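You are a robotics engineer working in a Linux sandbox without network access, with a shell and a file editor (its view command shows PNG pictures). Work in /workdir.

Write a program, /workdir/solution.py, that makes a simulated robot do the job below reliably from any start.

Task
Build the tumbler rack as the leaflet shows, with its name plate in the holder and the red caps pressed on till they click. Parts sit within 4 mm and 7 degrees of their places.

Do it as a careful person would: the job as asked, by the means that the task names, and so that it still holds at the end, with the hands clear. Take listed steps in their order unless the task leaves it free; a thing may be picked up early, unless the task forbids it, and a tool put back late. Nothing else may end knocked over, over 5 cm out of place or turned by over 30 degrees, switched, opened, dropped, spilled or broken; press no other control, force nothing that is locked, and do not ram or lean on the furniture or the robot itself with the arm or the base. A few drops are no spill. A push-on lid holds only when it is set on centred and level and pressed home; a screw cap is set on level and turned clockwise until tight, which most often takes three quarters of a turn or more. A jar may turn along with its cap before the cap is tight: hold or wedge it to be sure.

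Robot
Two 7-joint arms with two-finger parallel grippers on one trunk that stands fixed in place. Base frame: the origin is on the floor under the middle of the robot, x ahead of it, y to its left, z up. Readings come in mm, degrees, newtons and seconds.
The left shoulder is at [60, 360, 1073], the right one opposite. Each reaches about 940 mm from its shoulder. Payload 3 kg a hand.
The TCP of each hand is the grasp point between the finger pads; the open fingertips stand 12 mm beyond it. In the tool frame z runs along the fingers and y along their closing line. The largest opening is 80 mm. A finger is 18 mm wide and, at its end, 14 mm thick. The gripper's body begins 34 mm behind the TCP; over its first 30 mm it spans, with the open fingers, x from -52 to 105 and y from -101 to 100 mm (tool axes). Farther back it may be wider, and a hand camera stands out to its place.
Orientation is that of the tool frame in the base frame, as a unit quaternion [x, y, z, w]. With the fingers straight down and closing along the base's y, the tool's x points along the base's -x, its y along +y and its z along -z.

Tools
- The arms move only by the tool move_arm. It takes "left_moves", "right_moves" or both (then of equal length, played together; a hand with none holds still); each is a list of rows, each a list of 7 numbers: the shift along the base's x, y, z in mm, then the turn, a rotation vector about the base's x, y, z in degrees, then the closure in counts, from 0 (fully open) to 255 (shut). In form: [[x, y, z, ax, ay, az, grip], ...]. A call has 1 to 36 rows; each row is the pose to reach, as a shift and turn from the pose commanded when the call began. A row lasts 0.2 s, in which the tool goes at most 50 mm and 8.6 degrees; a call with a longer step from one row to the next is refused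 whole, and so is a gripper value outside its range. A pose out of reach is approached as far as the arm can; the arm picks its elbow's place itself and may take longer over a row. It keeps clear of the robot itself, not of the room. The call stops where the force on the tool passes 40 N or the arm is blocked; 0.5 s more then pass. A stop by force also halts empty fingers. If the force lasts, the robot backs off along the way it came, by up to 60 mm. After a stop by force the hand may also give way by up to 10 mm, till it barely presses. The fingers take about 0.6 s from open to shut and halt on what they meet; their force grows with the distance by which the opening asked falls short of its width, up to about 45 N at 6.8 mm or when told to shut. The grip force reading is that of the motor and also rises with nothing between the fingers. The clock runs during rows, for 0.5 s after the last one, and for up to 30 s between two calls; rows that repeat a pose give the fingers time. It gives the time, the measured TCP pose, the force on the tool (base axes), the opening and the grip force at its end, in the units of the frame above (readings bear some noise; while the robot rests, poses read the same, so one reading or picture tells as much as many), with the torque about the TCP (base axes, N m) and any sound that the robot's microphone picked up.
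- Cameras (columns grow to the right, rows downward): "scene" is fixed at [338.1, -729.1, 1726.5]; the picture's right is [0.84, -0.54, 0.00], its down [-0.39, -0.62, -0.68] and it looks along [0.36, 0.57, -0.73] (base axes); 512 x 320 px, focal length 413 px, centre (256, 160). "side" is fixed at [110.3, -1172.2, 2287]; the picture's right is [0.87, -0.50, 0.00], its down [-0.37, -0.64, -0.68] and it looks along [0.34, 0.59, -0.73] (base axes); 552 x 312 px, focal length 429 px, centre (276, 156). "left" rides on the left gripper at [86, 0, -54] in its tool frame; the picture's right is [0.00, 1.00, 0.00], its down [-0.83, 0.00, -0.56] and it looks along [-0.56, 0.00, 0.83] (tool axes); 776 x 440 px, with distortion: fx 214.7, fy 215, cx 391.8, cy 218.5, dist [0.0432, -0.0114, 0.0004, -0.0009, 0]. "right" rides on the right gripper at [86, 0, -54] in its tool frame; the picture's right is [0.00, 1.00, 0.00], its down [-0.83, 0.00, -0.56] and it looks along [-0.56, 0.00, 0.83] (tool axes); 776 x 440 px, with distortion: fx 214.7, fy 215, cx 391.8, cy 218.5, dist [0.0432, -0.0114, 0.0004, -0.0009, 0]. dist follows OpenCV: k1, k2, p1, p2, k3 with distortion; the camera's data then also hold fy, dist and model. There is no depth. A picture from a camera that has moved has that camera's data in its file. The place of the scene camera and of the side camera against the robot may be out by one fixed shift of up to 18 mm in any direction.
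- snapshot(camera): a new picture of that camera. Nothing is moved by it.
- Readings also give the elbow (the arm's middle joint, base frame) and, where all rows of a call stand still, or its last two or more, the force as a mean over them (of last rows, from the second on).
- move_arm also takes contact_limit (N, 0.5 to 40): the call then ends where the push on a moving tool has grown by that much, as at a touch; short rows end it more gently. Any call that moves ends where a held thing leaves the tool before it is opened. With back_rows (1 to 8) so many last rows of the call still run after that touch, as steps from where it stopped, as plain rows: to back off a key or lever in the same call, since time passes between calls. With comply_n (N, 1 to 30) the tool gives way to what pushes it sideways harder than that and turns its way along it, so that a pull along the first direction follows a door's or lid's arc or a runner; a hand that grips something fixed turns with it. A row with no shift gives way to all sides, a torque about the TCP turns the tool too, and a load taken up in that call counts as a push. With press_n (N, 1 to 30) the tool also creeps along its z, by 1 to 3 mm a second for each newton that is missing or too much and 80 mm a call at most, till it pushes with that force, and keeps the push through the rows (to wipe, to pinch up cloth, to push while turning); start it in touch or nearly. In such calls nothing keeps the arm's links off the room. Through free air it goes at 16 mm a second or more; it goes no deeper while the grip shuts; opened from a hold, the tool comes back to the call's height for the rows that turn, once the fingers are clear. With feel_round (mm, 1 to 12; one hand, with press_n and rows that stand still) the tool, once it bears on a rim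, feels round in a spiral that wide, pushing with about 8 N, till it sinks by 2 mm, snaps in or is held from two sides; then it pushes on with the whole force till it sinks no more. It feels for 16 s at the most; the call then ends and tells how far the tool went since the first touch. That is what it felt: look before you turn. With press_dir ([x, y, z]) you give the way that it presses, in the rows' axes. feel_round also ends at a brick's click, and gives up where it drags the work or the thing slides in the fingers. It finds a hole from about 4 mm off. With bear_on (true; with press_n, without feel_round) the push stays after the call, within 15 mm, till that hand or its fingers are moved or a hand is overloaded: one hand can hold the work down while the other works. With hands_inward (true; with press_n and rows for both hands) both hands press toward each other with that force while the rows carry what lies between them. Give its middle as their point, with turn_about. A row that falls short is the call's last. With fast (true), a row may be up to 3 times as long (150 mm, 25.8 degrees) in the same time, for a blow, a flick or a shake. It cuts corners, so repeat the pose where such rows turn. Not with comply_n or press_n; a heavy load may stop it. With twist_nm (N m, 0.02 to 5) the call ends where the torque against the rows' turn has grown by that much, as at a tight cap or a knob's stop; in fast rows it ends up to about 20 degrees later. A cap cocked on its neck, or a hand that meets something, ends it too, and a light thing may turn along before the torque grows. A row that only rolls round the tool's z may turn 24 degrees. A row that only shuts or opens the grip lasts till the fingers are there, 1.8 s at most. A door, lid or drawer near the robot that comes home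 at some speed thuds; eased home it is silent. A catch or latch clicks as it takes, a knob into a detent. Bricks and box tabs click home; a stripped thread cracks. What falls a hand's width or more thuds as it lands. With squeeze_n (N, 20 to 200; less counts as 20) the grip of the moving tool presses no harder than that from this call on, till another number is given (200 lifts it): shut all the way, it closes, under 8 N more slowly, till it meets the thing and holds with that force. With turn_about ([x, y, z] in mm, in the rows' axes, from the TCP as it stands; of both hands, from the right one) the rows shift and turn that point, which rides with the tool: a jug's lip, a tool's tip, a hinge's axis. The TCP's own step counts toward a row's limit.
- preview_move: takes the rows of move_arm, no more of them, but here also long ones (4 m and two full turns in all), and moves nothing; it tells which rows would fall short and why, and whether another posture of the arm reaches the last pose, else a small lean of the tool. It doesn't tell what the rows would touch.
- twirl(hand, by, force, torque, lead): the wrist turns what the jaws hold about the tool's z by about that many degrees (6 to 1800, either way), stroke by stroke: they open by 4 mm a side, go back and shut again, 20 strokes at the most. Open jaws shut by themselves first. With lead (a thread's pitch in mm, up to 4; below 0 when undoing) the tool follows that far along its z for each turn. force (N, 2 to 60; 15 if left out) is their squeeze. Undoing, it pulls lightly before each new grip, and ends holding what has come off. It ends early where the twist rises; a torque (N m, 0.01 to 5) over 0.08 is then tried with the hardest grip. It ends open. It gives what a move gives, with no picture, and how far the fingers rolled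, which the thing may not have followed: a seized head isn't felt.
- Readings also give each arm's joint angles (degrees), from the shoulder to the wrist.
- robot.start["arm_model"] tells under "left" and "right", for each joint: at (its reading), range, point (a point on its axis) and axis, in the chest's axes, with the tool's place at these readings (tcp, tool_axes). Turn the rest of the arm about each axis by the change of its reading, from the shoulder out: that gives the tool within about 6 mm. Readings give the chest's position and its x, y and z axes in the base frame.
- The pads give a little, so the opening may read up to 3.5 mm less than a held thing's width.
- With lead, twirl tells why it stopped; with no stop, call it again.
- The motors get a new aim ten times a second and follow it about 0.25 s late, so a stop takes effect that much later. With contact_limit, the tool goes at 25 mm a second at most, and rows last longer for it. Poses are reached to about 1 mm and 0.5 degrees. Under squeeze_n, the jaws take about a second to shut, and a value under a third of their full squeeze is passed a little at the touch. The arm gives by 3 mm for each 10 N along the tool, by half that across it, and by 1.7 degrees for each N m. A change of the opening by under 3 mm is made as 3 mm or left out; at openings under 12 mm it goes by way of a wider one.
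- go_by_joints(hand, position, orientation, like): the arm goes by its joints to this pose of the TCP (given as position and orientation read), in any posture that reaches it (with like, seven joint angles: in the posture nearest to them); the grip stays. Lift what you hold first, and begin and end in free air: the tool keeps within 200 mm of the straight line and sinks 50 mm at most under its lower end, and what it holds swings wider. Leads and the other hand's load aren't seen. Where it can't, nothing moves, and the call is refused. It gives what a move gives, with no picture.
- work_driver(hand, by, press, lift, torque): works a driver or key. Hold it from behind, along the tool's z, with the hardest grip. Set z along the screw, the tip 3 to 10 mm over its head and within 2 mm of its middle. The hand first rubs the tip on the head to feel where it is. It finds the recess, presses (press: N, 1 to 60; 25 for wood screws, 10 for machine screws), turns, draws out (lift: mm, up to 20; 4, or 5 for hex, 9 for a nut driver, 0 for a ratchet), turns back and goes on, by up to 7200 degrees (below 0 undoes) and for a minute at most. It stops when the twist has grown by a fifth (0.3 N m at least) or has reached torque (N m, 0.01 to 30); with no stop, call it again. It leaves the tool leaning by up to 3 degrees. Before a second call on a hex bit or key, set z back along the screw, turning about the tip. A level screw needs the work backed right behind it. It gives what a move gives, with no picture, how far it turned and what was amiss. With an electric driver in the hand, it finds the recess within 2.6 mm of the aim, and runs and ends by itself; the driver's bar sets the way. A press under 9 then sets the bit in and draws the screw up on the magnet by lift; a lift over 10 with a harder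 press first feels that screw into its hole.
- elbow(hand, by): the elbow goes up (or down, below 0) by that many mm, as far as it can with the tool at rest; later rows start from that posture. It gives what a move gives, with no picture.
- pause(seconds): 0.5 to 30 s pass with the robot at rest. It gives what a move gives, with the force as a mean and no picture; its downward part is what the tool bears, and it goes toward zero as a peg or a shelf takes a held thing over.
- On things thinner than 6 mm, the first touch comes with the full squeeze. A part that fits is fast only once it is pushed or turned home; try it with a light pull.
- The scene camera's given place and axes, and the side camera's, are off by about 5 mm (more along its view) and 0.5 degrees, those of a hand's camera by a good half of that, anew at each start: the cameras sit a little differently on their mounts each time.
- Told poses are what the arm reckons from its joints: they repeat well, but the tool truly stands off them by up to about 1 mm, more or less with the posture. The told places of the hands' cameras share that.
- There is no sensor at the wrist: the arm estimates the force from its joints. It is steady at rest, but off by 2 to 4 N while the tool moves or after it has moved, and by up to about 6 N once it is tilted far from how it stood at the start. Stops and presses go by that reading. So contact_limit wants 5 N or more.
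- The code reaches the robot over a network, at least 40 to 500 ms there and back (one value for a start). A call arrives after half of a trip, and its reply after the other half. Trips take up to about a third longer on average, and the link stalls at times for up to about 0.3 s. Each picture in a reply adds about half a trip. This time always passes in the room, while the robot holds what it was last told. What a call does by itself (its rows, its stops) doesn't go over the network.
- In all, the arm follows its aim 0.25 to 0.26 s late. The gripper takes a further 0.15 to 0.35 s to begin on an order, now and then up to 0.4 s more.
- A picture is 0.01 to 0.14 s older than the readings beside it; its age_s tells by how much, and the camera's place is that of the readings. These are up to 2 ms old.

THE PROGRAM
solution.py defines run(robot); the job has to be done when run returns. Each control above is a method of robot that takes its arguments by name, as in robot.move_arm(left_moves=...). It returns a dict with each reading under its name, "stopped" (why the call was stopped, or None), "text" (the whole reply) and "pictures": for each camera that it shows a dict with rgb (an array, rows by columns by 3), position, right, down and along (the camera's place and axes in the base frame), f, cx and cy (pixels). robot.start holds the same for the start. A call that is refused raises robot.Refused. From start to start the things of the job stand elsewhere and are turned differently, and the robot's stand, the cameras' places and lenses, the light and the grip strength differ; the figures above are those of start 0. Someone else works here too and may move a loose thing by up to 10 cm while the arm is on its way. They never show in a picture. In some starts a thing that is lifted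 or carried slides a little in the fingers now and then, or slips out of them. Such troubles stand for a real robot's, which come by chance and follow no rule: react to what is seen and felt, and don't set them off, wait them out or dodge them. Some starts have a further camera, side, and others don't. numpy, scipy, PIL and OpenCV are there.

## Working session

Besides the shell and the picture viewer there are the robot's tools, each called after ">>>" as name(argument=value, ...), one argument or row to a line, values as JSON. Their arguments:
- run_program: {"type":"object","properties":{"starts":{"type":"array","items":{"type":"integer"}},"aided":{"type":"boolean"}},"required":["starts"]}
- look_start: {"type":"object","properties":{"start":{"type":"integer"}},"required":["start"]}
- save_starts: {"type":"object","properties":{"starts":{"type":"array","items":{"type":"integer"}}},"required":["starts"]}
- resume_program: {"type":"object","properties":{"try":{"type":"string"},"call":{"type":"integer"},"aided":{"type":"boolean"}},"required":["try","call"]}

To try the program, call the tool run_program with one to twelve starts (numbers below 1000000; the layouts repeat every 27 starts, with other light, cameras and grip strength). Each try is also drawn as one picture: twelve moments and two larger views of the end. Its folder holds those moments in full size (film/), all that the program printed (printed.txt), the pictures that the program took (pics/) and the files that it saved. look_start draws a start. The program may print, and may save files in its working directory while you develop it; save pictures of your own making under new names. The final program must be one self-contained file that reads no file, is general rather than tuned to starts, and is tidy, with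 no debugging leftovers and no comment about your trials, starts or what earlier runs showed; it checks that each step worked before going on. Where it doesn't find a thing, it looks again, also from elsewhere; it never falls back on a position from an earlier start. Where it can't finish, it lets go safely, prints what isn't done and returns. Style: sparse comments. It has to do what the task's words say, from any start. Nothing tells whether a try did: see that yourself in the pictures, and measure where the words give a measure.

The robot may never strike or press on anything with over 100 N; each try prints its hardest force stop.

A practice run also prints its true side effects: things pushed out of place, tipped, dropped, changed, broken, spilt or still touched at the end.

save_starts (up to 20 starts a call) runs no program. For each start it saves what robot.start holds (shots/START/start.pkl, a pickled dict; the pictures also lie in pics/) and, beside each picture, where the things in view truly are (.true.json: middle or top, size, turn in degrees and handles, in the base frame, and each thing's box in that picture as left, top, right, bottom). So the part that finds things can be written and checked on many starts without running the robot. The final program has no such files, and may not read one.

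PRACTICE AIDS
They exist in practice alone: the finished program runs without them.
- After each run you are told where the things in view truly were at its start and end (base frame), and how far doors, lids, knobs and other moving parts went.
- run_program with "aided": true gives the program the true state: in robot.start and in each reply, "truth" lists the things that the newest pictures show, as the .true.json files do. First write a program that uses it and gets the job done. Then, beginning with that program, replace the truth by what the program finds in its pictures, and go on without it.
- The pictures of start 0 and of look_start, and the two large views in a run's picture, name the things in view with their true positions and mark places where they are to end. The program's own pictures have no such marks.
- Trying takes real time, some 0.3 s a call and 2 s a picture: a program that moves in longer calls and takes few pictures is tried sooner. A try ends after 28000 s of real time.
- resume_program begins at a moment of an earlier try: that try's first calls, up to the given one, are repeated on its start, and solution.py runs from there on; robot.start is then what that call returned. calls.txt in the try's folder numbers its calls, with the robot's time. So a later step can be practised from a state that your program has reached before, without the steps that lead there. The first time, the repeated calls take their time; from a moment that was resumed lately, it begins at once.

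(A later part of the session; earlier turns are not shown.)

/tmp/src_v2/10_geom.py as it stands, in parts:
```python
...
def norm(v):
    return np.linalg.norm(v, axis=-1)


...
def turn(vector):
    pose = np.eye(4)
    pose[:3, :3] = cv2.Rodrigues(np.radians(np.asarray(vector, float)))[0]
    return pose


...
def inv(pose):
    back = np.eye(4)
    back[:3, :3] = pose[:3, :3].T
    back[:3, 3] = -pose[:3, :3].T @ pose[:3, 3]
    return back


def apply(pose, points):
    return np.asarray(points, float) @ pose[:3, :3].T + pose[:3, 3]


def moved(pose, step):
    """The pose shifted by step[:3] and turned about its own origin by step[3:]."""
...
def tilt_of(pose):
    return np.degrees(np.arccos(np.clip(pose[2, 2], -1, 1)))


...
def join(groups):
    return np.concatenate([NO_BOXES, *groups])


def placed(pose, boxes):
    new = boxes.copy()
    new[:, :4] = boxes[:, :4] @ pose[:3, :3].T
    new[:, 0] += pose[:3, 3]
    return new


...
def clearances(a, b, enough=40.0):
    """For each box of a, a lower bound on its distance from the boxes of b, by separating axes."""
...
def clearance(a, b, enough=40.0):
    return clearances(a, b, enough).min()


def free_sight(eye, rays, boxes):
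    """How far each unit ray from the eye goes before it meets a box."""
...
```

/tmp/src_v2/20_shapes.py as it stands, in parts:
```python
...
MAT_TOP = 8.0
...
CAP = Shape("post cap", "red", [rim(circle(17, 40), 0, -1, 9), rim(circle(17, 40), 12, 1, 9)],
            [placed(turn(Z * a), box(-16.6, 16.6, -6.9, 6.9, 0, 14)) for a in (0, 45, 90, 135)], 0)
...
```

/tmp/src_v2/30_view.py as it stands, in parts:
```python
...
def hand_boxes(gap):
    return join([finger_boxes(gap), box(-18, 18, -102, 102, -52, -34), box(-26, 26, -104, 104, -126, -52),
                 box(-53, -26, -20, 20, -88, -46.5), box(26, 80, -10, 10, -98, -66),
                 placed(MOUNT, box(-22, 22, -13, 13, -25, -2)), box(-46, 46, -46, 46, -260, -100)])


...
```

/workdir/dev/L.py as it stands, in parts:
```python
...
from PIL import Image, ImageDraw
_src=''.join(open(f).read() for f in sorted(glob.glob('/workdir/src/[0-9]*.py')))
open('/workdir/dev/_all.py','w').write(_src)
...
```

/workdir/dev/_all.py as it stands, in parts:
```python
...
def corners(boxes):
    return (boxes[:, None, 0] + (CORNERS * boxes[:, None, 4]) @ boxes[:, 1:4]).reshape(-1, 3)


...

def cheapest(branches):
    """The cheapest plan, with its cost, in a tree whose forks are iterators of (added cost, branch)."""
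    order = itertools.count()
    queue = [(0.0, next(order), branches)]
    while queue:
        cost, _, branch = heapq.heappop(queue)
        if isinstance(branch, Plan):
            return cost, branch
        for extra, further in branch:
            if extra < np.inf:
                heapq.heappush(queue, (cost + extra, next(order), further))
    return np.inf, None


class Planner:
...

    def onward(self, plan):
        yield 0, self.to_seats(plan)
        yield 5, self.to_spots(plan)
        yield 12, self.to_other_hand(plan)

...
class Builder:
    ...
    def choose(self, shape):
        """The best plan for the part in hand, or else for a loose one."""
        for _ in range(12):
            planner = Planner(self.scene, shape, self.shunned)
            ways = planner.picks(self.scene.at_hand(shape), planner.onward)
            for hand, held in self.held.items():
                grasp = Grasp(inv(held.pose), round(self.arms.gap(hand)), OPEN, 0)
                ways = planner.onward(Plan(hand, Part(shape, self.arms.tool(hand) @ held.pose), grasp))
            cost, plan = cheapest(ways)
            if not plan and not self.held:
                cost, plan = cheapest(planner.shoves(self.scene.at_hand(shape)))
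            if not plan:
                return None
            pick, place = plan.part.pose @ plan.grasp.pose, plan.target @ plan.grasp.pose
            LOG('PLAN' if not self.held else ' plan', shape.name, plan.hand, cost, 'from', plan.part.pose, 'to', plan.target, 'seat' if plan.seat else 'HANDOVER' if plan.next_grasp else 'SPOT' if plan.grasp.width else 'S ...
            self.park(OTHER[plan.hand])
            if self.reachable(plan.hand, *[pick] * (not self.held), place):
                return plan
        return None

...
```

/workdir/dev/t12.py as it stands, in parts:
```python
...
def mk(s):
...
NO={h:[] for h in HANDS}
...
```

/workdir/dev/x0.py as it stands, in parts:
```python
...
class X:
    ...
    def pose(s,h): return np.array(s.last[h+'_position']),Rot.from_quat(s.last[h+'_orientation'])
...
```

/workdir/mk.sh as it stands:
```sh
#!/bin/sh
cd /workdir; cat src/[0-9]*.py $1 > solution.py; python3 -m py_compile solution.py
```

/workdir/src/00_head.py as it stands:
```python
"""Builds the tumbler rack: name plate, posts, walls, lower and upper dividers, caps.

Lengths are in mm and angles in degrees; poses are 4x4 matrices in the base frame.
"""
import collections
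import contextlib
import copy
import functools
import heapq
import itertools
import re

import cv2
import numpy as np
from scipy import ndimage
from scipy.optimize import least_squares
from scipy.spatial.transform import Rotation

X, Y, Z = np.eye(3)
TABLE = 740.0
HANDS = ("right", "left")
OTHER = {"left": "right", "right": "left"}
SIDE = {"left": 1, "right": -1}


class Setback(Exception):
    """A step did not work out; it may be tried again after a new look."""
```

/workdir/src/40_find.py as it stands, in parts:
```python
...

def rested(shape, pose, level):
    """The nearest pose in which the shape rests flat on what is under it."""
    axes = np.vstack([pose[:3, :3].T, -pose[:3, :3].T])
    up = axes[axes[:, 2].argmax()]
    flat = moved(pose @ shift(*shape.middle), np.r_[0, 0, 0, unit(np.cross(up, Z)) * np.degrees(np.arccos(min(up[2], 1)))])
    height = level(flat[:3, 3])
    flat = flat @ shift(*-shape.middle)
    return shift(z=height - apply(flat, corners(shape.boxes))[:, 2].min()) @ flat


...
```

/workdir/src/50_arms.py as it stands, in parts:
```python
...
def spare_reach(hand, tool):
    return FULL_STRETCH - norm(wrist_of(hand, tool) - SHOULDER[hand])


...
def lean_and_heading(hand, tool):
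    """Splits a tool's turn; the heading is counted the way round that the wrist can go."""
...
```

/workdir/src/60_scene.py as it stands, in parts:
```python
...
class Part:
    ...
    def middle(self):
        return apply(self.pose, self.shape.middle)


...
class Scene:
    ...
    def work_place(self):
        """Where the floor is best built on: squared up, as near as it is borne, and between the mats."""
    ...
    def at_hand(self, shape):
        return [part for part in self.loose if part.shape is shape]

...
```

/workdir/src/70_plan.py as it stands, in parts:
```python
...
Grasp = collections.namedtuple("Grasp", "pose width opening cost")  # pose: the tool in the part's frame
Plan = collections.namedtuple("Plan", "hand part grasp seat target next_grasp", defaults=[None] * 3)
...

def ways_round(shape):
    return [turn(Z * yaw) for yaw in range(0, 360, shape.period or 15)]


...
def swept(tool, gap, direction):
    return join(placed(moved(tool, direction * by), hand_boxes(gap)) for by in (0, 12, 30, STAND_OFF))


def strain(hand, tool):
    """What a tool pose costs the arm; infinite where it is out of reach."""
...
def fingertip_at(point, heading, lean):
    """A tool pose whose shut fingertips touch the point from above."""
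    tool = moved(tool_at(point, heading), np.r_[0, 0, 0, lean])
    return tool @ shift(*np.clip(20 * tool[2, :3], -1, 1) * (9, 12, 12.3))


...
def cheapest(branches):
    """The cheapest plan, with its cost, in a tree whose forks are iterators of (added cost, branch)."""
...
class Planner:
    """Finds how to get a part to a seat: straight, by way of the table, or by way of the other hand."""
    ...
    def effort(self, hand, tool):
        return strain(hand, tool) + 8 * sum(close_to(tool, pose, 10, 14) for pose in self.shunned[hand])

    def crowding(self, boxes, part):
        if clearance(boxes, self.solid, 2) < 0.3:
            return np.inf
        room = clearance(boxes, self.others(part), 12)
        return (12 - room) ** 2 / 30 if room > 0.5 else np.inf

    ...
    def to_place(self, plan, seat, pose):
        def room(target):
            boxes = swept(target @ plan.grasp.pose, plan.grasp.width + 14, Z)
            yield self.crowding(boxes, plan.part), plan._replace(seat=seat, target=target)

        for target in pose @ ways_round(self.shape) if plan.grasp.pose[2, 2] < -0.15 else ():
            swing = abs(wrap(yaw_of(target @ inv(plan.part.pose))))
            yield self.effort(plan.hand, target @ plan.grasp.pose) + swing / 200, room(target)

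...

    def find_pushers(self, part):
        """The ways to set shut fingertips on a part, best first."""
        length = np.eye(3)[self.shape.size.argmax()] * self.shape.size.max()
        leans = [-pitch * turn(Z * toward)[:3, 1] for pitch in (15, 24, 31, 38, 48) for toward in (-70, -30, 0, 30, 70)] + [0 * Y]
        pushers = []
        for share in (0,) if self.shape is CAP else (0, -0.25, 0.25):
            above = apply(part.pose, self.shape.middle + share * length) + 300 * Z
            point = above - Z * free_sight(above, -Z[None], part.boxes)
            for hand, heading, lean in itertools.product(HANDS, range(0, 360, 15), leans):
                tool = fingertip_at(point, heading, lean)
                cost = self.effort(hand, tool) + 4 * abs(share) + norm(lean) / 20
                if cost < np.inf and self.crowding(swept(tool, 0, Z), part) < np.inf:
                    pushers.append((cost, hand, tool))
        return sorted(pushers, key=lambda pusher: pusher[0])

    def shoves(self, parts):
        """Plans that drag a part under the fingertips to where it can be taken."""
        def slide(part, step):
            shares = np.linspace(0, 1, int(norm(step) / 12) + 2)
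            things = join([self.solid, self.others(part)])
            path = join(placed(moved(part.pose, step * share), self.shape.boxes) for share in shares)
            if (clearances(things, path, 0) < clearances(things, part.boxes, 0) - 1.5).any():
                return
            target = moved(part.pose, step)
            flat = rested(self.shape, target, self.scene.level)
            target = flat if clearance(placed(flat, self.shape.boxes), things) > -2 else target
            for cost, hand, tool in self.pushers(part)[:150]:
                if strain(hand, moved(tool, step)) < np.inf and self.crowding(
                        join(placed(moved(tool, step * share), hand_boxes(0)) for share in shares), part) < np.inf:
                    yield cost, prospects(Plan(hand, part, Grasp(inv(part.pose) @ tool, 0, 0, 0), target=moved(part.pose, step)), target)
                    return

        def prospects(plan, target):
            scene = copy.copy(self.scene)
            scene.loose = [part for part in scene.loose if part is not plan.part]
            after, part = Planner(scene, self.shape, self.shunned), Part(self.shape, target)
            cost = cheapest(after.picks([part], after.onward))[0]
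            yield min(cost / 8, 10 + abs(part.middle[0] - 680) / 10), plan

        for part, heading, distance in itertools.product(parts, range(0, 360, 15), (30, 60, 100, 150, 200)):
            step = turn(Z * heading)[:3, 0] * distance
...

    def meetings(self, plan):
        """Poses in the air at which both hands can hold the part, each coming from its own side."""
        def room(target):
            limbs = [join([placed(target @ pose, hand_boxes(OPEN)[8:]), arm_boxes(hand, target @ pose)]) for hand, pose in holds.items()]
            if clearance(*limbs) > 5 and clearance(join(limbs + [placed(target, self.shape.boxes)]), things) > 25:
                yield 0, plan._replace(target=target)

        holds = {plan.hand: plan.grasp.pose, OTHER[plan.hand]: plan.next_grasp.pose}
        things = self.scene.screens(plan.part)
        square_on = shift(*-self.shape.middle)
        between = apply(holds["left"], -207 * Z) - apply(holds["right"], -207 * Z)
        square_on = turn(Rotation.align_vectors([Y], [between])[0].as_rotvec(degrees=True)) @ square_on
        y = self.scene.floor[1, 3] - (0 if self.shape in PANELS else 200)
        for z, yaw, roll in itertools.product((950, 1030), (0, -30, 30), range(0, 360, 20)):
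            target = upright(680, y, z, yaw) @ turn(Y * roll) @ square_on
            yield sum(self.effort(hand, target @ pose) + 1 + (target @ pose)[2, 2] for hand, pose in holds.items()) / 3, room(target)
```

```bash
cd /workdir && cat > dev/ed.py <<'E'
def sub(f,a,b,n=1):
    f='/workdir/src/'+f; s=open(f).read(); assert s.count(a)==n,(f,a,s.count(a)); open(f,'w').write(s.replace(a,b))
def between(f,a,b,new):
    f='/workdir/src/'+f; s=open(f).read(); assert s.count(a)==1,(a,s.count(a)); i=s.index(a); j=s.index(b,i) if b else len(s); open(f,'w').write(s[:i]+new+s[j:])
H,D,G,SH,V,F,A,S,P,B='00_head.py 01_dev.py 10_geom.py 20_shapes.py 30_view.py 40_find.py 50_arms.py 60_scene.py 70_plan.py 80_build.py'.split()
E
cd dev && python3 - <<'E'
from ed import *
between(P,'    def find_pushers(self, part):','    def meetings(self, plan):','''    def find_pushers(self, part):
        """The ways to set shut fingertips on a part, best first."""
        length = 28 * X if self.shape is CAP else part.pose[:3, self.shape.size.argmax()] * self.shape.size.max()
        leans = [-pitch * turn(Z * toward)[:3, 1] for pitch in (15, 24, 31, 38, 48) for toward in (-70, -30, 0, 30, 70)] + [0 * Y]
        pushers = []
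        for share in (0, -0.25, 0.25):
            above = part.middle + share * length + 300 * Z
            point = above - Z * free_sight(above, -Z[None], part.boxes)
            for hand, heading, lean in itertools.product(HANDS, range(0, 360, 15), leans):
                tool = fingertip_at(point, heading, lean)
                cost = self.effort(hand, tool) + 4 * abs(share) + norm(lean) / 20
                if cost < np.inf and self.crowding(swept(tool, 0, Z), part) < np.inf:
                    pushers.append((cost, hand, tool))
        return sorted(pushers, key=lambda pusher: pusher[0])

    def shoves(self, parts):
        """Plans that drag a part under the fingertips to where it can be taken."""
        def slide(part, step):
            up = upmost_axis(part.pose)
            steps = np.linspace(0, 1, int(norm(step) / 12) + 2)[:, None] * step
            climbs = np.clip(steps @ up / -up[2], 0, MAT_TOP)[:, None] * Z
            things = join([self.solid, self.others(part)])
            path = join(placed(moved(part.pose, by), self.shape.boxes) for by in steps + climbs)
            if (clearances(things, path, 0) > clearances(things, part.boxes, 0) - 1.5).all():
                for cost, hand, tool in self.pushers(part)[:1]:
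                    yield cost, prospects(part, steps, cost)

        def prospects(part, steps, least):
            target = moved(part.pose, steps[-1])
            flat = rested(self.shape, target, self.scene.level)
            after = Part(self.shape, flat if clearance(placed(flat, self.shape.boxes), self.solid) > -2 else target)
            cost, plan = cheapest((cost, push(Plan(hand, part, Grasp(inv(part.pose) @ tool, 0, 0, 0), target=target), steps))
                                  for cost, hand, tool in self.pushers(part)[:150])
            if plan:
                yield cost - least, ease(plan, after)

        def push(plan, steps):
            tool = plan.part.pose @ plan.grasp.pose
            if strain(plan.hand, moved(tool, steps[-1])) < np.inf:
                yield self.crowding(join(placed(moved(tool, by), hand_boxes(0)) for by in steps), plan.part), plan

        def ease(plan, after):
            scene = copy.copy(self.scene)
            scene.loose = [part for part in scene.loose if part is not plan.part]
            picks = Planner(scene, self.shape, self.shunned).picks([after], lambda p: [(12 * (not from_above(p.grasp)), p)])
            yield min(cheapest(picks)[0] / 3, 10 + abs(after.middle[0] - 680) / 10), plan

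        for part, heading, distance in itertools.product(parts, range(0, 360, 15), (20, 35, 60, 100, 150, 200)):
            step = turn(Z * heading)[:3, 0] * distance
            if (apply(inv(self.scene.corner), part.middle + step)[:2] > 35).all() and (part.middle + step)[0] < 920:
                yield distance / 50, slide(part, step)

''')
sub(P,'if plan.grasp.pose[2, 2] < -0.15 else','if from_above(plan.grasp) else')
sub(P,'''def ways_round(shape):''','''def from_above(grasp):
    return grasp.pose[2, 2] < -0.15


def ways_round(shape):''')
between(F,'def rested(shape, pose, level):','    flat = moved','''def upmost_axis(pose):
    axes = np.vstack([pose[:3, :3].T, -pose[:3, :3].T])
    return axes[axes[:, 2].argmax()]


def rested(shape, pose, level):
    """The nearest pose in which the shape rests flat on what is under it."""
    up = upmost_axis(pose)
''')
E
cat > t28.py <<'E'
from t12 import *
for s in [int(a) for a in sys.argv[1:]]:
    sc=mk(s); sc.floor=sc.work_place()
    for q in sc.seats[:-1]: q.filled=True
    caps=sc.at_hand(CAP)
    for c in caps:
        if c.middle[0]<900 and tilt_of(c.pose)<5: continue
        sc.loose=[c]; t=time.time(); P=Planner(sc,CAP,NO)
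        cost,p=cheapest(P.picks([c],lambda p:[(12*(not from_above(p.grasp)),p)]))
        o='L%d %s t%.0f pick %.1f'%(s,c.middle[:2].round(),tilt_of(c.pose),cost)
        if p: T=c.pose@p.grasp.pose; o+=' %s r%.0f clr %.1f %.1f'%(lean_and_heading(p.hand,T)[[0,1,3]].round(),spare_reach(p.hand,T),clearance(placed(T,hand_boxes(p.grasp.opening)),P.others(c)),clearance(placed(T,hand_boxes(p.grasp.opening)),P.solid))
        if cost>4:
            cost,p=cheapest(P.shoves([c])); o+=' | %d pushers shove %.1f'%(len(P.pushers(c)),cost)
            if p: T=c.pose@p.grasp.pose; o+=' to %s %s r%.0f clr %.1f'%(p.target[:2,3].round(),lean_and_heading(p.hand,T)[[0,1,3]].round(),spare_reach(p.hand,T),clearance(placed(T,hand_boxes(0)),P.others(c)))
        print(o,'%.0fs'%(time.time()-t),flush=True)
E
export OMP_NUM_THREADS=1 OPENBLAS_NUM_THREADS=1; (timeout 280 python3 t28.py 5 10 12 20 0 1 4 6 8 9 > /tmp/a.txt 2>&1 & sleep 1; timeout 280 python3 t28.py 21 22 19 23 11 13 16 18 24 15 > /tmp/b.txt 2>&1; wait); cat /tmp/a.txt /tmp/b.txt
```

```text
L5 [ 941. -378.] t11 pick inf | 36 pushers shove 6.0 to [ 904. -378.] [ -0. -38.   0.] r10 clr 13.0 1s
L10 [ 937. -424.] t15 pick inf | 51 pushers shove 6.9 to [ 916. -419.] [-19. -33. 150.] r12 clr 14.6 2s
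L12 [ 922. -266.] t0 pick 5.3 [  1. -28.   1.] r7 clr 20.2 1.8 | 182 pushers shove 4.7 to [ 905. -276.] [  0. -38.  15.] r23 clr 14.1 1s
L12 [ 923. -377.] t17 pick inf | 11 pushers shove 7.0 to [ 890. -366.] [-15. -27.  90.] r13 clr 9.8 4s
L20 [ 930. -331.] t19 pick inf | 86 pushers shove 6.1 to [ 910. -321.] [-19. -33. 150.] r10 clr 10.9 2s
L0 [ 769. -426.] t16 pick 1.5 [ 16.  -1. -77.] r81 clr 12.5 2.1 0s
L1 [ 920. -391.] t0 pick 9.9 [-19. -30. 148.] r14 clr 1.1 1.9 | 87 pushers shove 5.4 to [ 911. -357.] [-19. -33. 120.] r17 clr 13.9 3s
L4 [ 929. -298.] t0 pick 6.6 [ -0. -35. 180.] r13 clr 9.4 2.1 | 170 pushers shove 5.1 to [ 919. -280.] [ -0. -38.   0.] r20 clr 22.9 1s
L6 [ 919. -420.] t0 pick 5.4 [-14. -24. -29.] r7 clr 11.5 1.8 | 211 pushers shove 4.8 to [ 905. -406.] [-19. -33. -30.] r23 clr 11.3 2s
L8 [ 918. -404.] t0 pick 4.2 [ -1. -28.  -3.] r15 clr 16.8 1.7 | 253 pushers shove 4.4 to [ 908. -386.] [  0. -31.   0.] r21 clr 16.5 2s
L9 [ 809. -422.] t24 pick 4.9 [-14. -18. 110.] r100 clr 11.9 1.5 | 761 pushers shove 2.0 to [ 792. -409.] [ -0.  -0. -30.] r50 clr 8.5 4s
L9 [ 908. -323.] t0 pick 3.7 [ -1. -28.  -3.] r25 clr 13.2 1.7 0s
L21 [ 762. -422.] t20 pick 2.1 [ 11.  -6. -72.] r107 clr 24.0 1.9 0s
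L21 [ 924. -413.] t26 pick inf | 37 pushers shove 6.1 to [ 891. -393.] [-19. -33. 105.] r14 clr 16.9 4s
L22 [ 853. -469.] t26 pick 5.6 [-15. -22. 114.] r63 clr 9.7 0.5 | 427 pushers shove 3.2 to [ 836. -455.] [ -8. -13. 105.] r33 clr 13.5 4s
L19 [ 929. -365.] t0 pick inf | 13 pushers shove 6.9 to [ 894. -365.] [-19. -33. 105.] r9 clr 13.2 3s
L23 [ 934. -438.] t15 pick 12.8 [ -7. -36. 170.] r6 clr 1.1 4.2 | 74 pushers shove 5.4 to [ 912. -438.] [ -0. -38.   0.] r13 clr 20.0 1s
L11 [ 816. -422.] t17 pick 4.6 [-16. -14. 107.] r84 clr 12.7 3.8 | 617 pushers shove 2.1 to [ 799. -410.] [ -7. -13.  75.] r77 clr 11.2 4s
L13 [ 919. -360.] t0 pick 4.3 [  0. -28.   1.] r15 clr 10.5 2.1 | 252 pushers shove 4.4 to [ 905. -346.] [  0. -31.   0.] r22 clr 11.5 2s
L16 [ 763. -429.] t15 pick 2.0 [  7.  -7. -54.] r112 clr 12.5 0.9 0s
L18 [ 912. -443.] t0 pick 7.0 [-25. -25. 135.] r12 clr 6.7 2.3 | 122 pushers shove 5.0 to [ 903. -410.] [-15. -27.  90.] r16 clr 11.7 3s
L24 [ 779. -422.] t19 pick 2.6 [  4. -13. -51.] r114 clr 13.2 0.3 0s
L24 [ 920. -303.] t0 pick 4.5 [ -0. -28.  -0.] r12 clr 19.6 1.5 | 256 pushers shove 4.5 to [ 903. -313.] [ -0. -38.  -0.] r28 clr 26.4 1s
L15 [ 870. -420.] t23 pick 5.4 [-13. -17. 114.] r39 clr 9.8 1.9 | 277 pushers shove 3.6 to [ 837. -408.] [-12. -21. 105.] r42 clr 19.1 4s
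```

```bash
cd /workdir/dev && python3 - <<'E'
from ed import *
sub(P,'''            picks = Planner(scene, self.shape, self.shunned).picks([after], lambda p: [(12 * (not from_above(p.grasp)), p)])
            yield min(cheapest(picks)[0] / 3, 10 + abs(after.middle[0] - 680) / 10), plan
''','''            yield min(Planner(scene, self.shape, self.shunned).hardship([after]) / 3, 10 + abs(after.middle[0] - 680) / 10), plan
''')
sub(P,'''    def onward(self, plan):''','''    def hardship(self, parts):
        """The cost of just taking up the easiest of the parts."""
        return cheapest(self.picks(parts, lambda plan: [(0, plan)]))[0]

    def openings(self):
        """The first moves with a loose part: to take it, or to shove one that lies badly."""
        parts = self.scene.at_hand(self.shape)
        shoves = self.shoves([part for part in parts if np.ptp(corners(part.boxes)[:, 2]) < 0.6 * norm(self.shape.size)])
        hardship = self.hardship(parts)
        if hardship > 9:
            cost, plan = cheapest(shoves, hardship - 3)
            yield (0, plan) if plan else (np.inf, None)
        yield 0.1, self.picks(parts, self.onward)
        yield 1000, shoves

    def onward(self, plan):''')
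sub(P,'''def cheapest(branches):''','''def cheapest(branches, limit=np.inf):''')
sub(P,'if extra < np.inf:\n                heapq','if cost + extra < limit:\n                heapq')
sub(B,'''            ways = planner.picks(self.scene.at_hand(shape), planner.onward)
''','''            ways = planner.openings()
''')
sub(B,'''            if not plan and not self.held:
                cost, plan = cheapest(planner.shoves(self.scene.at_hand(shape)))
''','')
sub(P,'''        shoves = self.shoves([part for part in parts if np.ptp(corners(part.boxes)[:, 2]) < 0.6 * norm(self.shape.size)])
        hardship = self.hardship(parts)
        if hardship > 9:
            cost, plan = cheapest(shoves, hardship - 3)
            yield (0, plan) if plan else (np.inf, None)
        yield 0.1, self.picks(parts, self.onward)
        yield 1000, shoves
''','''        lying = [part for part in parts if self.shape is CAP or abs(part.pose[2, 2]) < 0.8]
        hardship = self.hardship(parts)
        shove = cheapest(self.shoves(lying), hardship - 3)[1] if hardship > 9 else None
        return [(0, shove or self.picks(parts, self.onward)), (1000, self.shoves(lying if hardship < np.inf else []))]
''')
E
cd ..; ./mk.sh; rm -f resume.pkl
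```

```text
(no output)
```

>>> run_program(
  starts=[32,48],
)

```text
start 32: the program crashed; ended at 63 s after 29 calls; force stops 0; side effects: gr tag is still touched; picture: runs/021_start32/film.png
truly, at the start (base frame, mm): rack floor middle [775.0, -25.0, 752.0], turned -90.0 degrees; corner post middle [826.0, -220.0, 801.0], turned -4.0 degrees; corner post middle [816.0, -479.0, 793.0], turned -59.0 degrees; corner post middle [955.0, -463.0, 793.0], turned 86.0 degrees; corner post middle [773.0, -426.0, 801.0], turned -92.0 degrees; rack wall middle [779.0, 402.0, 788.0], turned 1.0 degrees; rack wall middle [779.0, 371.0, 788.0], turned 1.0 degrees; rack wall middle [780.0, 340.0, 788.0], turned 1.0 degrees; rack wall middle [781.0, 309.0, 788.0], turned 1.0 degrees; lower divider middle [781.0, 278.0, 787.0], turned 1.0 degrees; upper divider middle [782.0, 216.0, 787.0], turned 1.0 degrees; lower divider middle [782.0, 247.0, 787.0], turned 1.0 degrees; upper divider middle [783.0, 185.0, 787.0], turned 1.0 degrees; name plate middle [685.0, -335.0, 773.0], turned -90.0 degrees; post cap middle [824.0, -281.0, 755.0], turned 85.0 degrees; post cap middle [774.0, -369.0, 755.0], turned 159.0 degrees
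truly, at the end (base frame, mm): rack floor middle [694.0, 1.0, 752.0], turned -88.0 degrees; corner post middle [826.0, -220.0, 801.0], turned -4.0 degrees; corner post middle [816.0, -479.0, 793.0], turned -59.0 degrees; corner post middle [955.0, -463.0, 793.0], turned 86.0 degrees; corner post middle [773.0, -426.0, 801.0], turned -92.0 degrees; rack wall middle [779.0, 402.0, 788.0], turned 1.0 degrees; rack wall middle [779.0, 371.0, 788.0], turned 1.0 degrees; rack wall middle [780.0, 340.0, 788.0], turned 1.0 degrees; rack wall middle [781.0, 309.0, 788.0], turned 1.0 degrees; lower divider middle [781.0, 278.0, 787.0], turned 1.0 degrees; upper divider middle [782.0, 216.0, 787.0], turned 1.0 degrees; lower divider middle [782.0, 247.0, 787.0], turned 1.0 degrees; upper divider middle [783.0, 185.0, 787.0], turned 1.0 degrees; name plate middle [685.0, -335.0, 801.0], turned -90.0 degrees; post cap middle [824.0, -281.0, 755.0], turned 85.0 degrees; post cap middle [774.0, -369.0, 755.0], turned 159.0 degrees
Traceback (most recent call last):
  File "solution.py", line 1938, in run
    builder.build()
    ~~~~~~~~~~~~~^^
  File "solution.py", line 1920, in build
    self.persist(functools.partial(self.advance, shape), 70, 14)
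    ~~~~~~~~~~~~^^^^^^^^^^^^^^^^^^^^^^^^^^^^^^^^^^^^^^^^^^^^^^^^
  File "solution.py", line 1898, in persist
    if action():
       ~~~~~~^^
  File "solution.py", line 1887, in advance
    self.insert(plan)
    ~~~~~~~~~~~^^^^^^
  File "solution.py", line 1809, in insert
    self.travel(hand, raised(planned, seat.depth + HOVER), felt=10)
    ~~~~~~~~~~~^^^^^^^^^^^^^^^^^^^^^^^^^^^^^^^^^^^^^^^^^^^^^^^^^^^^
  File "solution.py", line 1569, in travel
    rows, room = self.route(hand, raised(goal, felt))
                 ~~~~~~~~~~^^^^^^^^^^^^^^^^^^^^^^^^^^
  File "solution.py", line 1559, in route
    rows = route(hand, self.arms.aim[hand], goal, body, self.scene.obstacles(), hand in self.held)
  File "solution.py", line 1341, in route
    poses = min(map(over, [[]] + detours * low), key=lambda option: option[0])[1]
                                 ~~~~~~~~^~~~~
TypeError: can't multiply sequence by non-int of type 'numpy.bool'

During handling of the above exception, another exception occurred:

Traceback (most recent call last):
  File "solution.py", line 1942, in run
    builder.finish()
    ~~~~~~~~~~~~~~^^
  File "solution.py", line 1925, in finish
    self.put_aside(hand)
    ~~~~~~~~~~~~~~^^^^^^
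  File "solution.py", line 1856, in put_aside
    self.travel(hand, spot)
    ~~~~~~~~~~~^^^^^^^^^^^^
  File "solution.py", line 1569, in travel
    rows, room = self.route(hand, raised(goal, felt))
                 ~~~~~~~~~~^^^^^^^^^^^^^^^^^^^^^^^^^^
  File "solution.py", line 1559, in route
    rows = route(hand, self.arms.aim[hand], goal, body, self.scene.obstacles(), hand in self.held)
  File "solution.py", line 1341, in route
    poses = min(map(over, [[]] + detours * low), key=lambda option: option[0])[1]
                                 ~~~~~~~~^~~~~
TypeError: can't multiply sequence by non-int of type 'numpy.bool'

start 48: the program crashed; ended at 67 s after 29 calls; force stops 0; side effects: gr tag is still touched; picture: runs/021_start48/film.png
truly, at the start (base frame, mm): rack floor middle [730.0, 4.0, 752.0], turned 87.0 degrees; corner post middle [937.0, -327.0, 793.0], turned 76.0 degrees; corner post middle [865.0, -254.0, 803.0], turned -90.0 degrees; corner post middle [773.0, -275.0, 801.0], turned 150.0 degrees; corner post middle [853.0, -429.0, 793.0], turned -71.0 degrees; rack wall middle [795.0, 457.0, 788.0], turned -7.0 degrees; rack wall middle [791.0, 426.0, 788.0], turned -7.0 degrees; rack wall middle [788.0, 396.0, 788.0], turned -7.0 degrees; rack wall middle [784.0, 365.0, 788.0], turned -7.0 degrees; lower divider middle [780.0, 334.0, 787.0], turned -7.0 degrees; upper divider middle [772.0, 273.0, 787.0], turned -7.0 degrees; lower divider middle [776.0, 303.0, 787.0], turned -7.0 degrees; upper divider middle [768.0, 242.0, 787.0], turned -7.0 degrees; name plate middle [685.0, -285.0, 773.0], turned -90.0 degrees; post cap middle [809.0, -200.0, 755.0], turned -32.0 degrees; post cap middle [762.0, -422.0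, 753.0], turned -20.0 degrees
truly, at the end (base frame, mm): rack floor middle [678.0, 0.0, 752.0], turned 90.0 degrees; corner post middle [937.0, -327.0, 793.0], turned 76.0 degrees; corner post middle [865.0, -254.0, 803.0], turned -90.0 degrees; corner post middle [773.0, -275.0, 801.0], turned 150.0 degrees; corner post middle [853.0, -429.0, 793.0], turned -71.0 degrees; rack wall middle [795.0, 457.0, 788.0], turned -7.0 degrees; rack wall middle [791.0, 426.0, 788.0], turned -7.0 degrees; rack wall middle [788.0, 396.0, 788.0], turned -7.0 degrees; rack wall middle [784.0, 365.0, 788.0], turned -7.0 degrees; lower divider middle [780.0, 334.0, 787.0], turned -7.0 degrees; upper divider middle [772.0, 273.0, 787.0], turned -7.0 degrees; lower divider middle [776.0, 303.0, 787.0], turned -7.0 degrees; upper divider middle [768.0, 242.0, 787.0], turned -7.0 degrees; name plate middle [685.0, -286.0, 801.0], turned -90.0 degrees; post cap middle [809.0, -200.0, 755.0], turned -32.0 degrees; post cap middle [762.0, -422.0, 753.0], turned -21.0 degrees
Traceback (most recent call last):
  File "solution.py", line 1938, in run
    builder.build()
    ~~~~~~~~~~~~~^^
  File "solution.py", line 1920, in build
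    self.persist(functools.partial(self.advance, shape), 70, 14)
    ~~~~~~~~~~~~^^^^^^^^^^^^^^^^^^^^^^^^^^^^^^^^^^^^^^^^^^^^^^^^
  File "solution.py", line 1898, in persist
    if action():
       ~~~~~~^^
  File "solution.py", line 1887, in advance
    self.insert(plan)
    ~~~~~~~~~~~^^^^^^
  File "solution.py", line 1809, in insert
    self.travel(hand, raised(planned, seat.depth + HOVER), felt=10)
    ~~~~~~~~~~~^^^^^^^^^^^^^^^^^^^^^^^^^^^^^^^^^^^^^^^^^^^^^^^^^^^^
  File "solution.py", line 1569, in travel
    rows, room = self.route(hand, raised(goal, felt))
                 ~~~~~~~~~~^^^^^^^^^^^^^^^^^^^^^^^^^^
  File "solution.py", line 1559, in route
    rows = route(hand, self.arms.aim[hand], goal, body, self.scene.obstacles(), hand in self.held)
  File "solution.py", line 1341, in route
    poses = min(map(over, [[]] + detours * low), key=lambda option: option[0])[1]
                                 ~~~~~~~~^~~~~
TypeError: can't multiply sequence by non-int of type 'numpy.bool'

During handling of the above exception, another exception occurred:

Traceback (most recent call last):
  File "solution.py", line 1942, in run
    builder.finish()
    ~~~~~~~~~~~~~~^^
  File "solution.py", line 1925, in finish
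    self.put_aside(hand)
    ~~~~~~~~~~~~~~^^^^^^
  File "solution.py", line 1856, in put_aside
    self.travel(hand, spot)
    ~~~~~~~~~~~^^^^^^^^^^^^
  File "solution.py", line 1569, in travel
    rows, room = self.route(hand, raised(goal, felt))
                 ~~~~~~~~~~^^^^^^^^^^^^^^^^^^^^^^^^^^
  File "solution.py", line 1559, in route
    rows = route(hand, self.arms.aim[hand], goal, body, self.scene.obstacles(), hand in self.held)
  File "solution.py", line 1341, in route
    poses = min(map(over, [[]] + detours * low), key=lambda option: option[0])[1]
                                 ~~~~~~~~^~~~~
TypeError: can't multiply sequence by non-int of type 'numpy.bool'
```

```bash
cd /workdir/dev && python3 - <<'E'
from ed import *
sub(P,'[[]] + detours * low','[[], *detours] if low else [[]]')
E
cd ..; ./mk.sh
```

```text
(no output)
```

>>> run_program(
  starts=[32,48],
)

```text
start 32: the program ran to its end; ended at 1439 s after 834 calls; force stops 0; side effects: none; picture: runs/022_start32/film.png
truly, at the start (base frame, mm): rack floor middle [775.0, -25.0, 752.0], turned -90.0 degrees; corner post middle [826.0, -220.0, 801.0], turned -4.0 degrees; corner post middle [816.0, -479.0, 793.0], turned -59.0 degrees; corner post middle [955.0, -463.0, 793.0], turned 86.0 degrees; corner post middle [773.0, -426.0, 801.0], turned -92.0 degrees; rack wall middle [779.0, 402.0, 788.0], turned 1.0 degrees; rack wall middle [779.0, 371.0, 788.0], turned 1.0 degrees; rack wall middle [780.0, 340.0, 788.0], turned 1.0 degrees; rack wall middle [781.0, 309.0, 788.0], turned 1.0 degrees; lower divider middle [781.0, 278.0, 787.0], turned 1.0 degrees; upper divider middle [782.0, 216.0, 787.0], turned 1.0 degrees; lower divider middle [782.0,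 247.0, 787.0], turned 1.0 degrees; upper divider middle [783.0, 185.0, 787.0], turned 1.0 degrees; name plate middle [685.0, -335.0, 773.0], turned -90.0 degrees; post cap middle [824.0, -281.0, 755.0], turned 85.0 degrees; post cap middle [774.0, -369.0, 755.0], turned 159.0 degrees
truly, at the end (base frame, mm): rack floor middle [698.0, 0.0, 752.0], turned -88.0 degrees; corner post middle [828.0, -113.0, 800.0], turned 2.0 degrees; corner post middle [583.0, 113.0, 800.0], turned -88.0 degrees; corner post middle [592.0, -122.0, 800.0], turned -178.0 degrees; corner post middle [819.0, 122.0, 800.0], turned -88.0 degrees; rack wall middle [702.0, 118.0, 804.0], turned 2.0 degrees; rack wall middle [588.0, -5.0, 804.0], turned -88.0 degrees; rack wall middle [823.0, 5.0, 804.0], turned -88.0 degrees; rack wall middle [710.0, -118.0, 804.0], turned 2.0 degrees; lower divider middle [667.0, -1.0, 803.0], turned -88.0 degrees; upper divider middle [707.0, -39.0, 803.0], turned 2.0 degrees; lower divider middle [745.0, 2.0, 803.0], turned -88.0 degrees; upper divider middle [705.0, 39.0, 803.0], turned 2.0 degrees; name plate middle [563.0, -6.0, 771.0], turned -88.0 degrees; post cap middle [583.0, 113.0, 852.0], turned 84.0 degrees; post cap middle [819.0, 122.0, 852.0], turned -134.0 degrees
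Setback: an arm was stopped.
Setback: the rack wall slipped out.
Setback: no way is found to bring the next post cap to its place.
Setback: no way is found to bring the next post cap to its place.
Setback: no way is found to bring the next post cap to its place.
Setback: no way is found to bring the next post cap to its place.
Setback: no way is found to bring the next post cap to its place.
Setback: no way is found to bring the next post cap to its place.
Setback: no way is found to bring the next post cap to its place.
Setback: no way is found to bring the next post cap to its place.
Setback: no way is found to bring the next post cap to its place.
Setback: no way is found to bring the next post cap to its place.
Setback: no way is found to bring the next post cap to its place.
Setback: no way is found to bring the next post cap to its place.
Setback: no way is found to bring the next post cap to its place.
Setback: no way is found to bring the next post cap to its place.
Setback: no way is found to bring the next post cap to its place.
Giving up: too many tries have failed.
Not fitted: 1 x post cap

start 48: the program ran to its end; ended at 776 s after 448 calls; force stops 0; side effects: none; picture: runs/022_start48/film.png
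truly, at the start (base frame, mm): rack floor middle [730.0, 4.0, 752.0], turned 87.0 degrees; corner post middle [937.0, -327.0, 793.0], turned 76.0 degrees; corner post middle [865.0, -254.0, 803.0], turned -90.0 degrees; corner post middle [773.0, -275.0, 801.0], turned 150.0 degrees; corner post middle [853.0, -429.0, 793.0], turned -71.0 degrees; rack wall middle [795.0, 457.0, 788.0], turned -7.0 degrees; rack wall middle [791.0, 426.0, 788.0], turned -7.0 degrees; rack wall middle [788.0, 396.0, 788.0], turned -7.0 degrees; rack wall middle [784.0, 365.0, 788.0], turned -7.0 degrees; lower divider middle [780.0, 334.0, 787.0], turned -7.0 degrees; upper divider middle [772.0, 273.0, 787.0], turned -7.0 degrees; lower divider middle [776.0, 303.0, 787.0], turned -7.0 degrees; upper divider middle [768.0, 242.0, 787.0], turned -7.0 degrees; name plate middle [685.0, -285.0, 773.0], turned -90.0 degrees; post cap middle [809.0, -200.0, 755.0], turned -32.0 degrees; post cap middle [762.0, -422.0, 753.0], turned -20.0 degrees
truly, at the end (base frame, mm): rack floor middle [678.0, 1.0, 752.0], turned 91.0 degrees; corner post middle [555.0, -119.0, 800.0], turned -179.0 degrees; corner post middle [790.0, -116.0, 800.0], turned -89.0 degrees; corner post middle [788.0, 120.0, 800.0], turned 91.0 degrees; corner post middle [552.0, 117.0, 800.0], turned -90.0 degrees; rack wall middle [553.0, 0.0, 804.0], turned -89.0 degrees; rack wall middle [670.0, 119.0, 804.0], turned 0.0 degrees; rack wall middle [789.0, 2.0, 804.0], turned -89.0 degrees; rack wall middle [673.0, -117.0, 804.0], turned 0.0 degrees; lower divider middle [710.0, 1.0, 803.0], turned -89.0 degrees; upper divider middle [671.0, -39.0, 803.0], turned 0.0 degrees; lower divider middle [632.0, 0.0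, 803.0], turned -89.0 degrees; upper divider middle [670.0, 39.0, 803.0], turned 0.0 degrees; name plate middle [814.0, 3.0, 771.0], turned -90.0 degrees; post cap middle [552.0, 117.0, 852.0], turned -4.0 degrees; post cap middle [790.0, -116.0, 852.0], turned 24.0 degrees
Setback: the lower divider is not in its place.
Setback: the lower divider is not in its place.
The rack is built.
```

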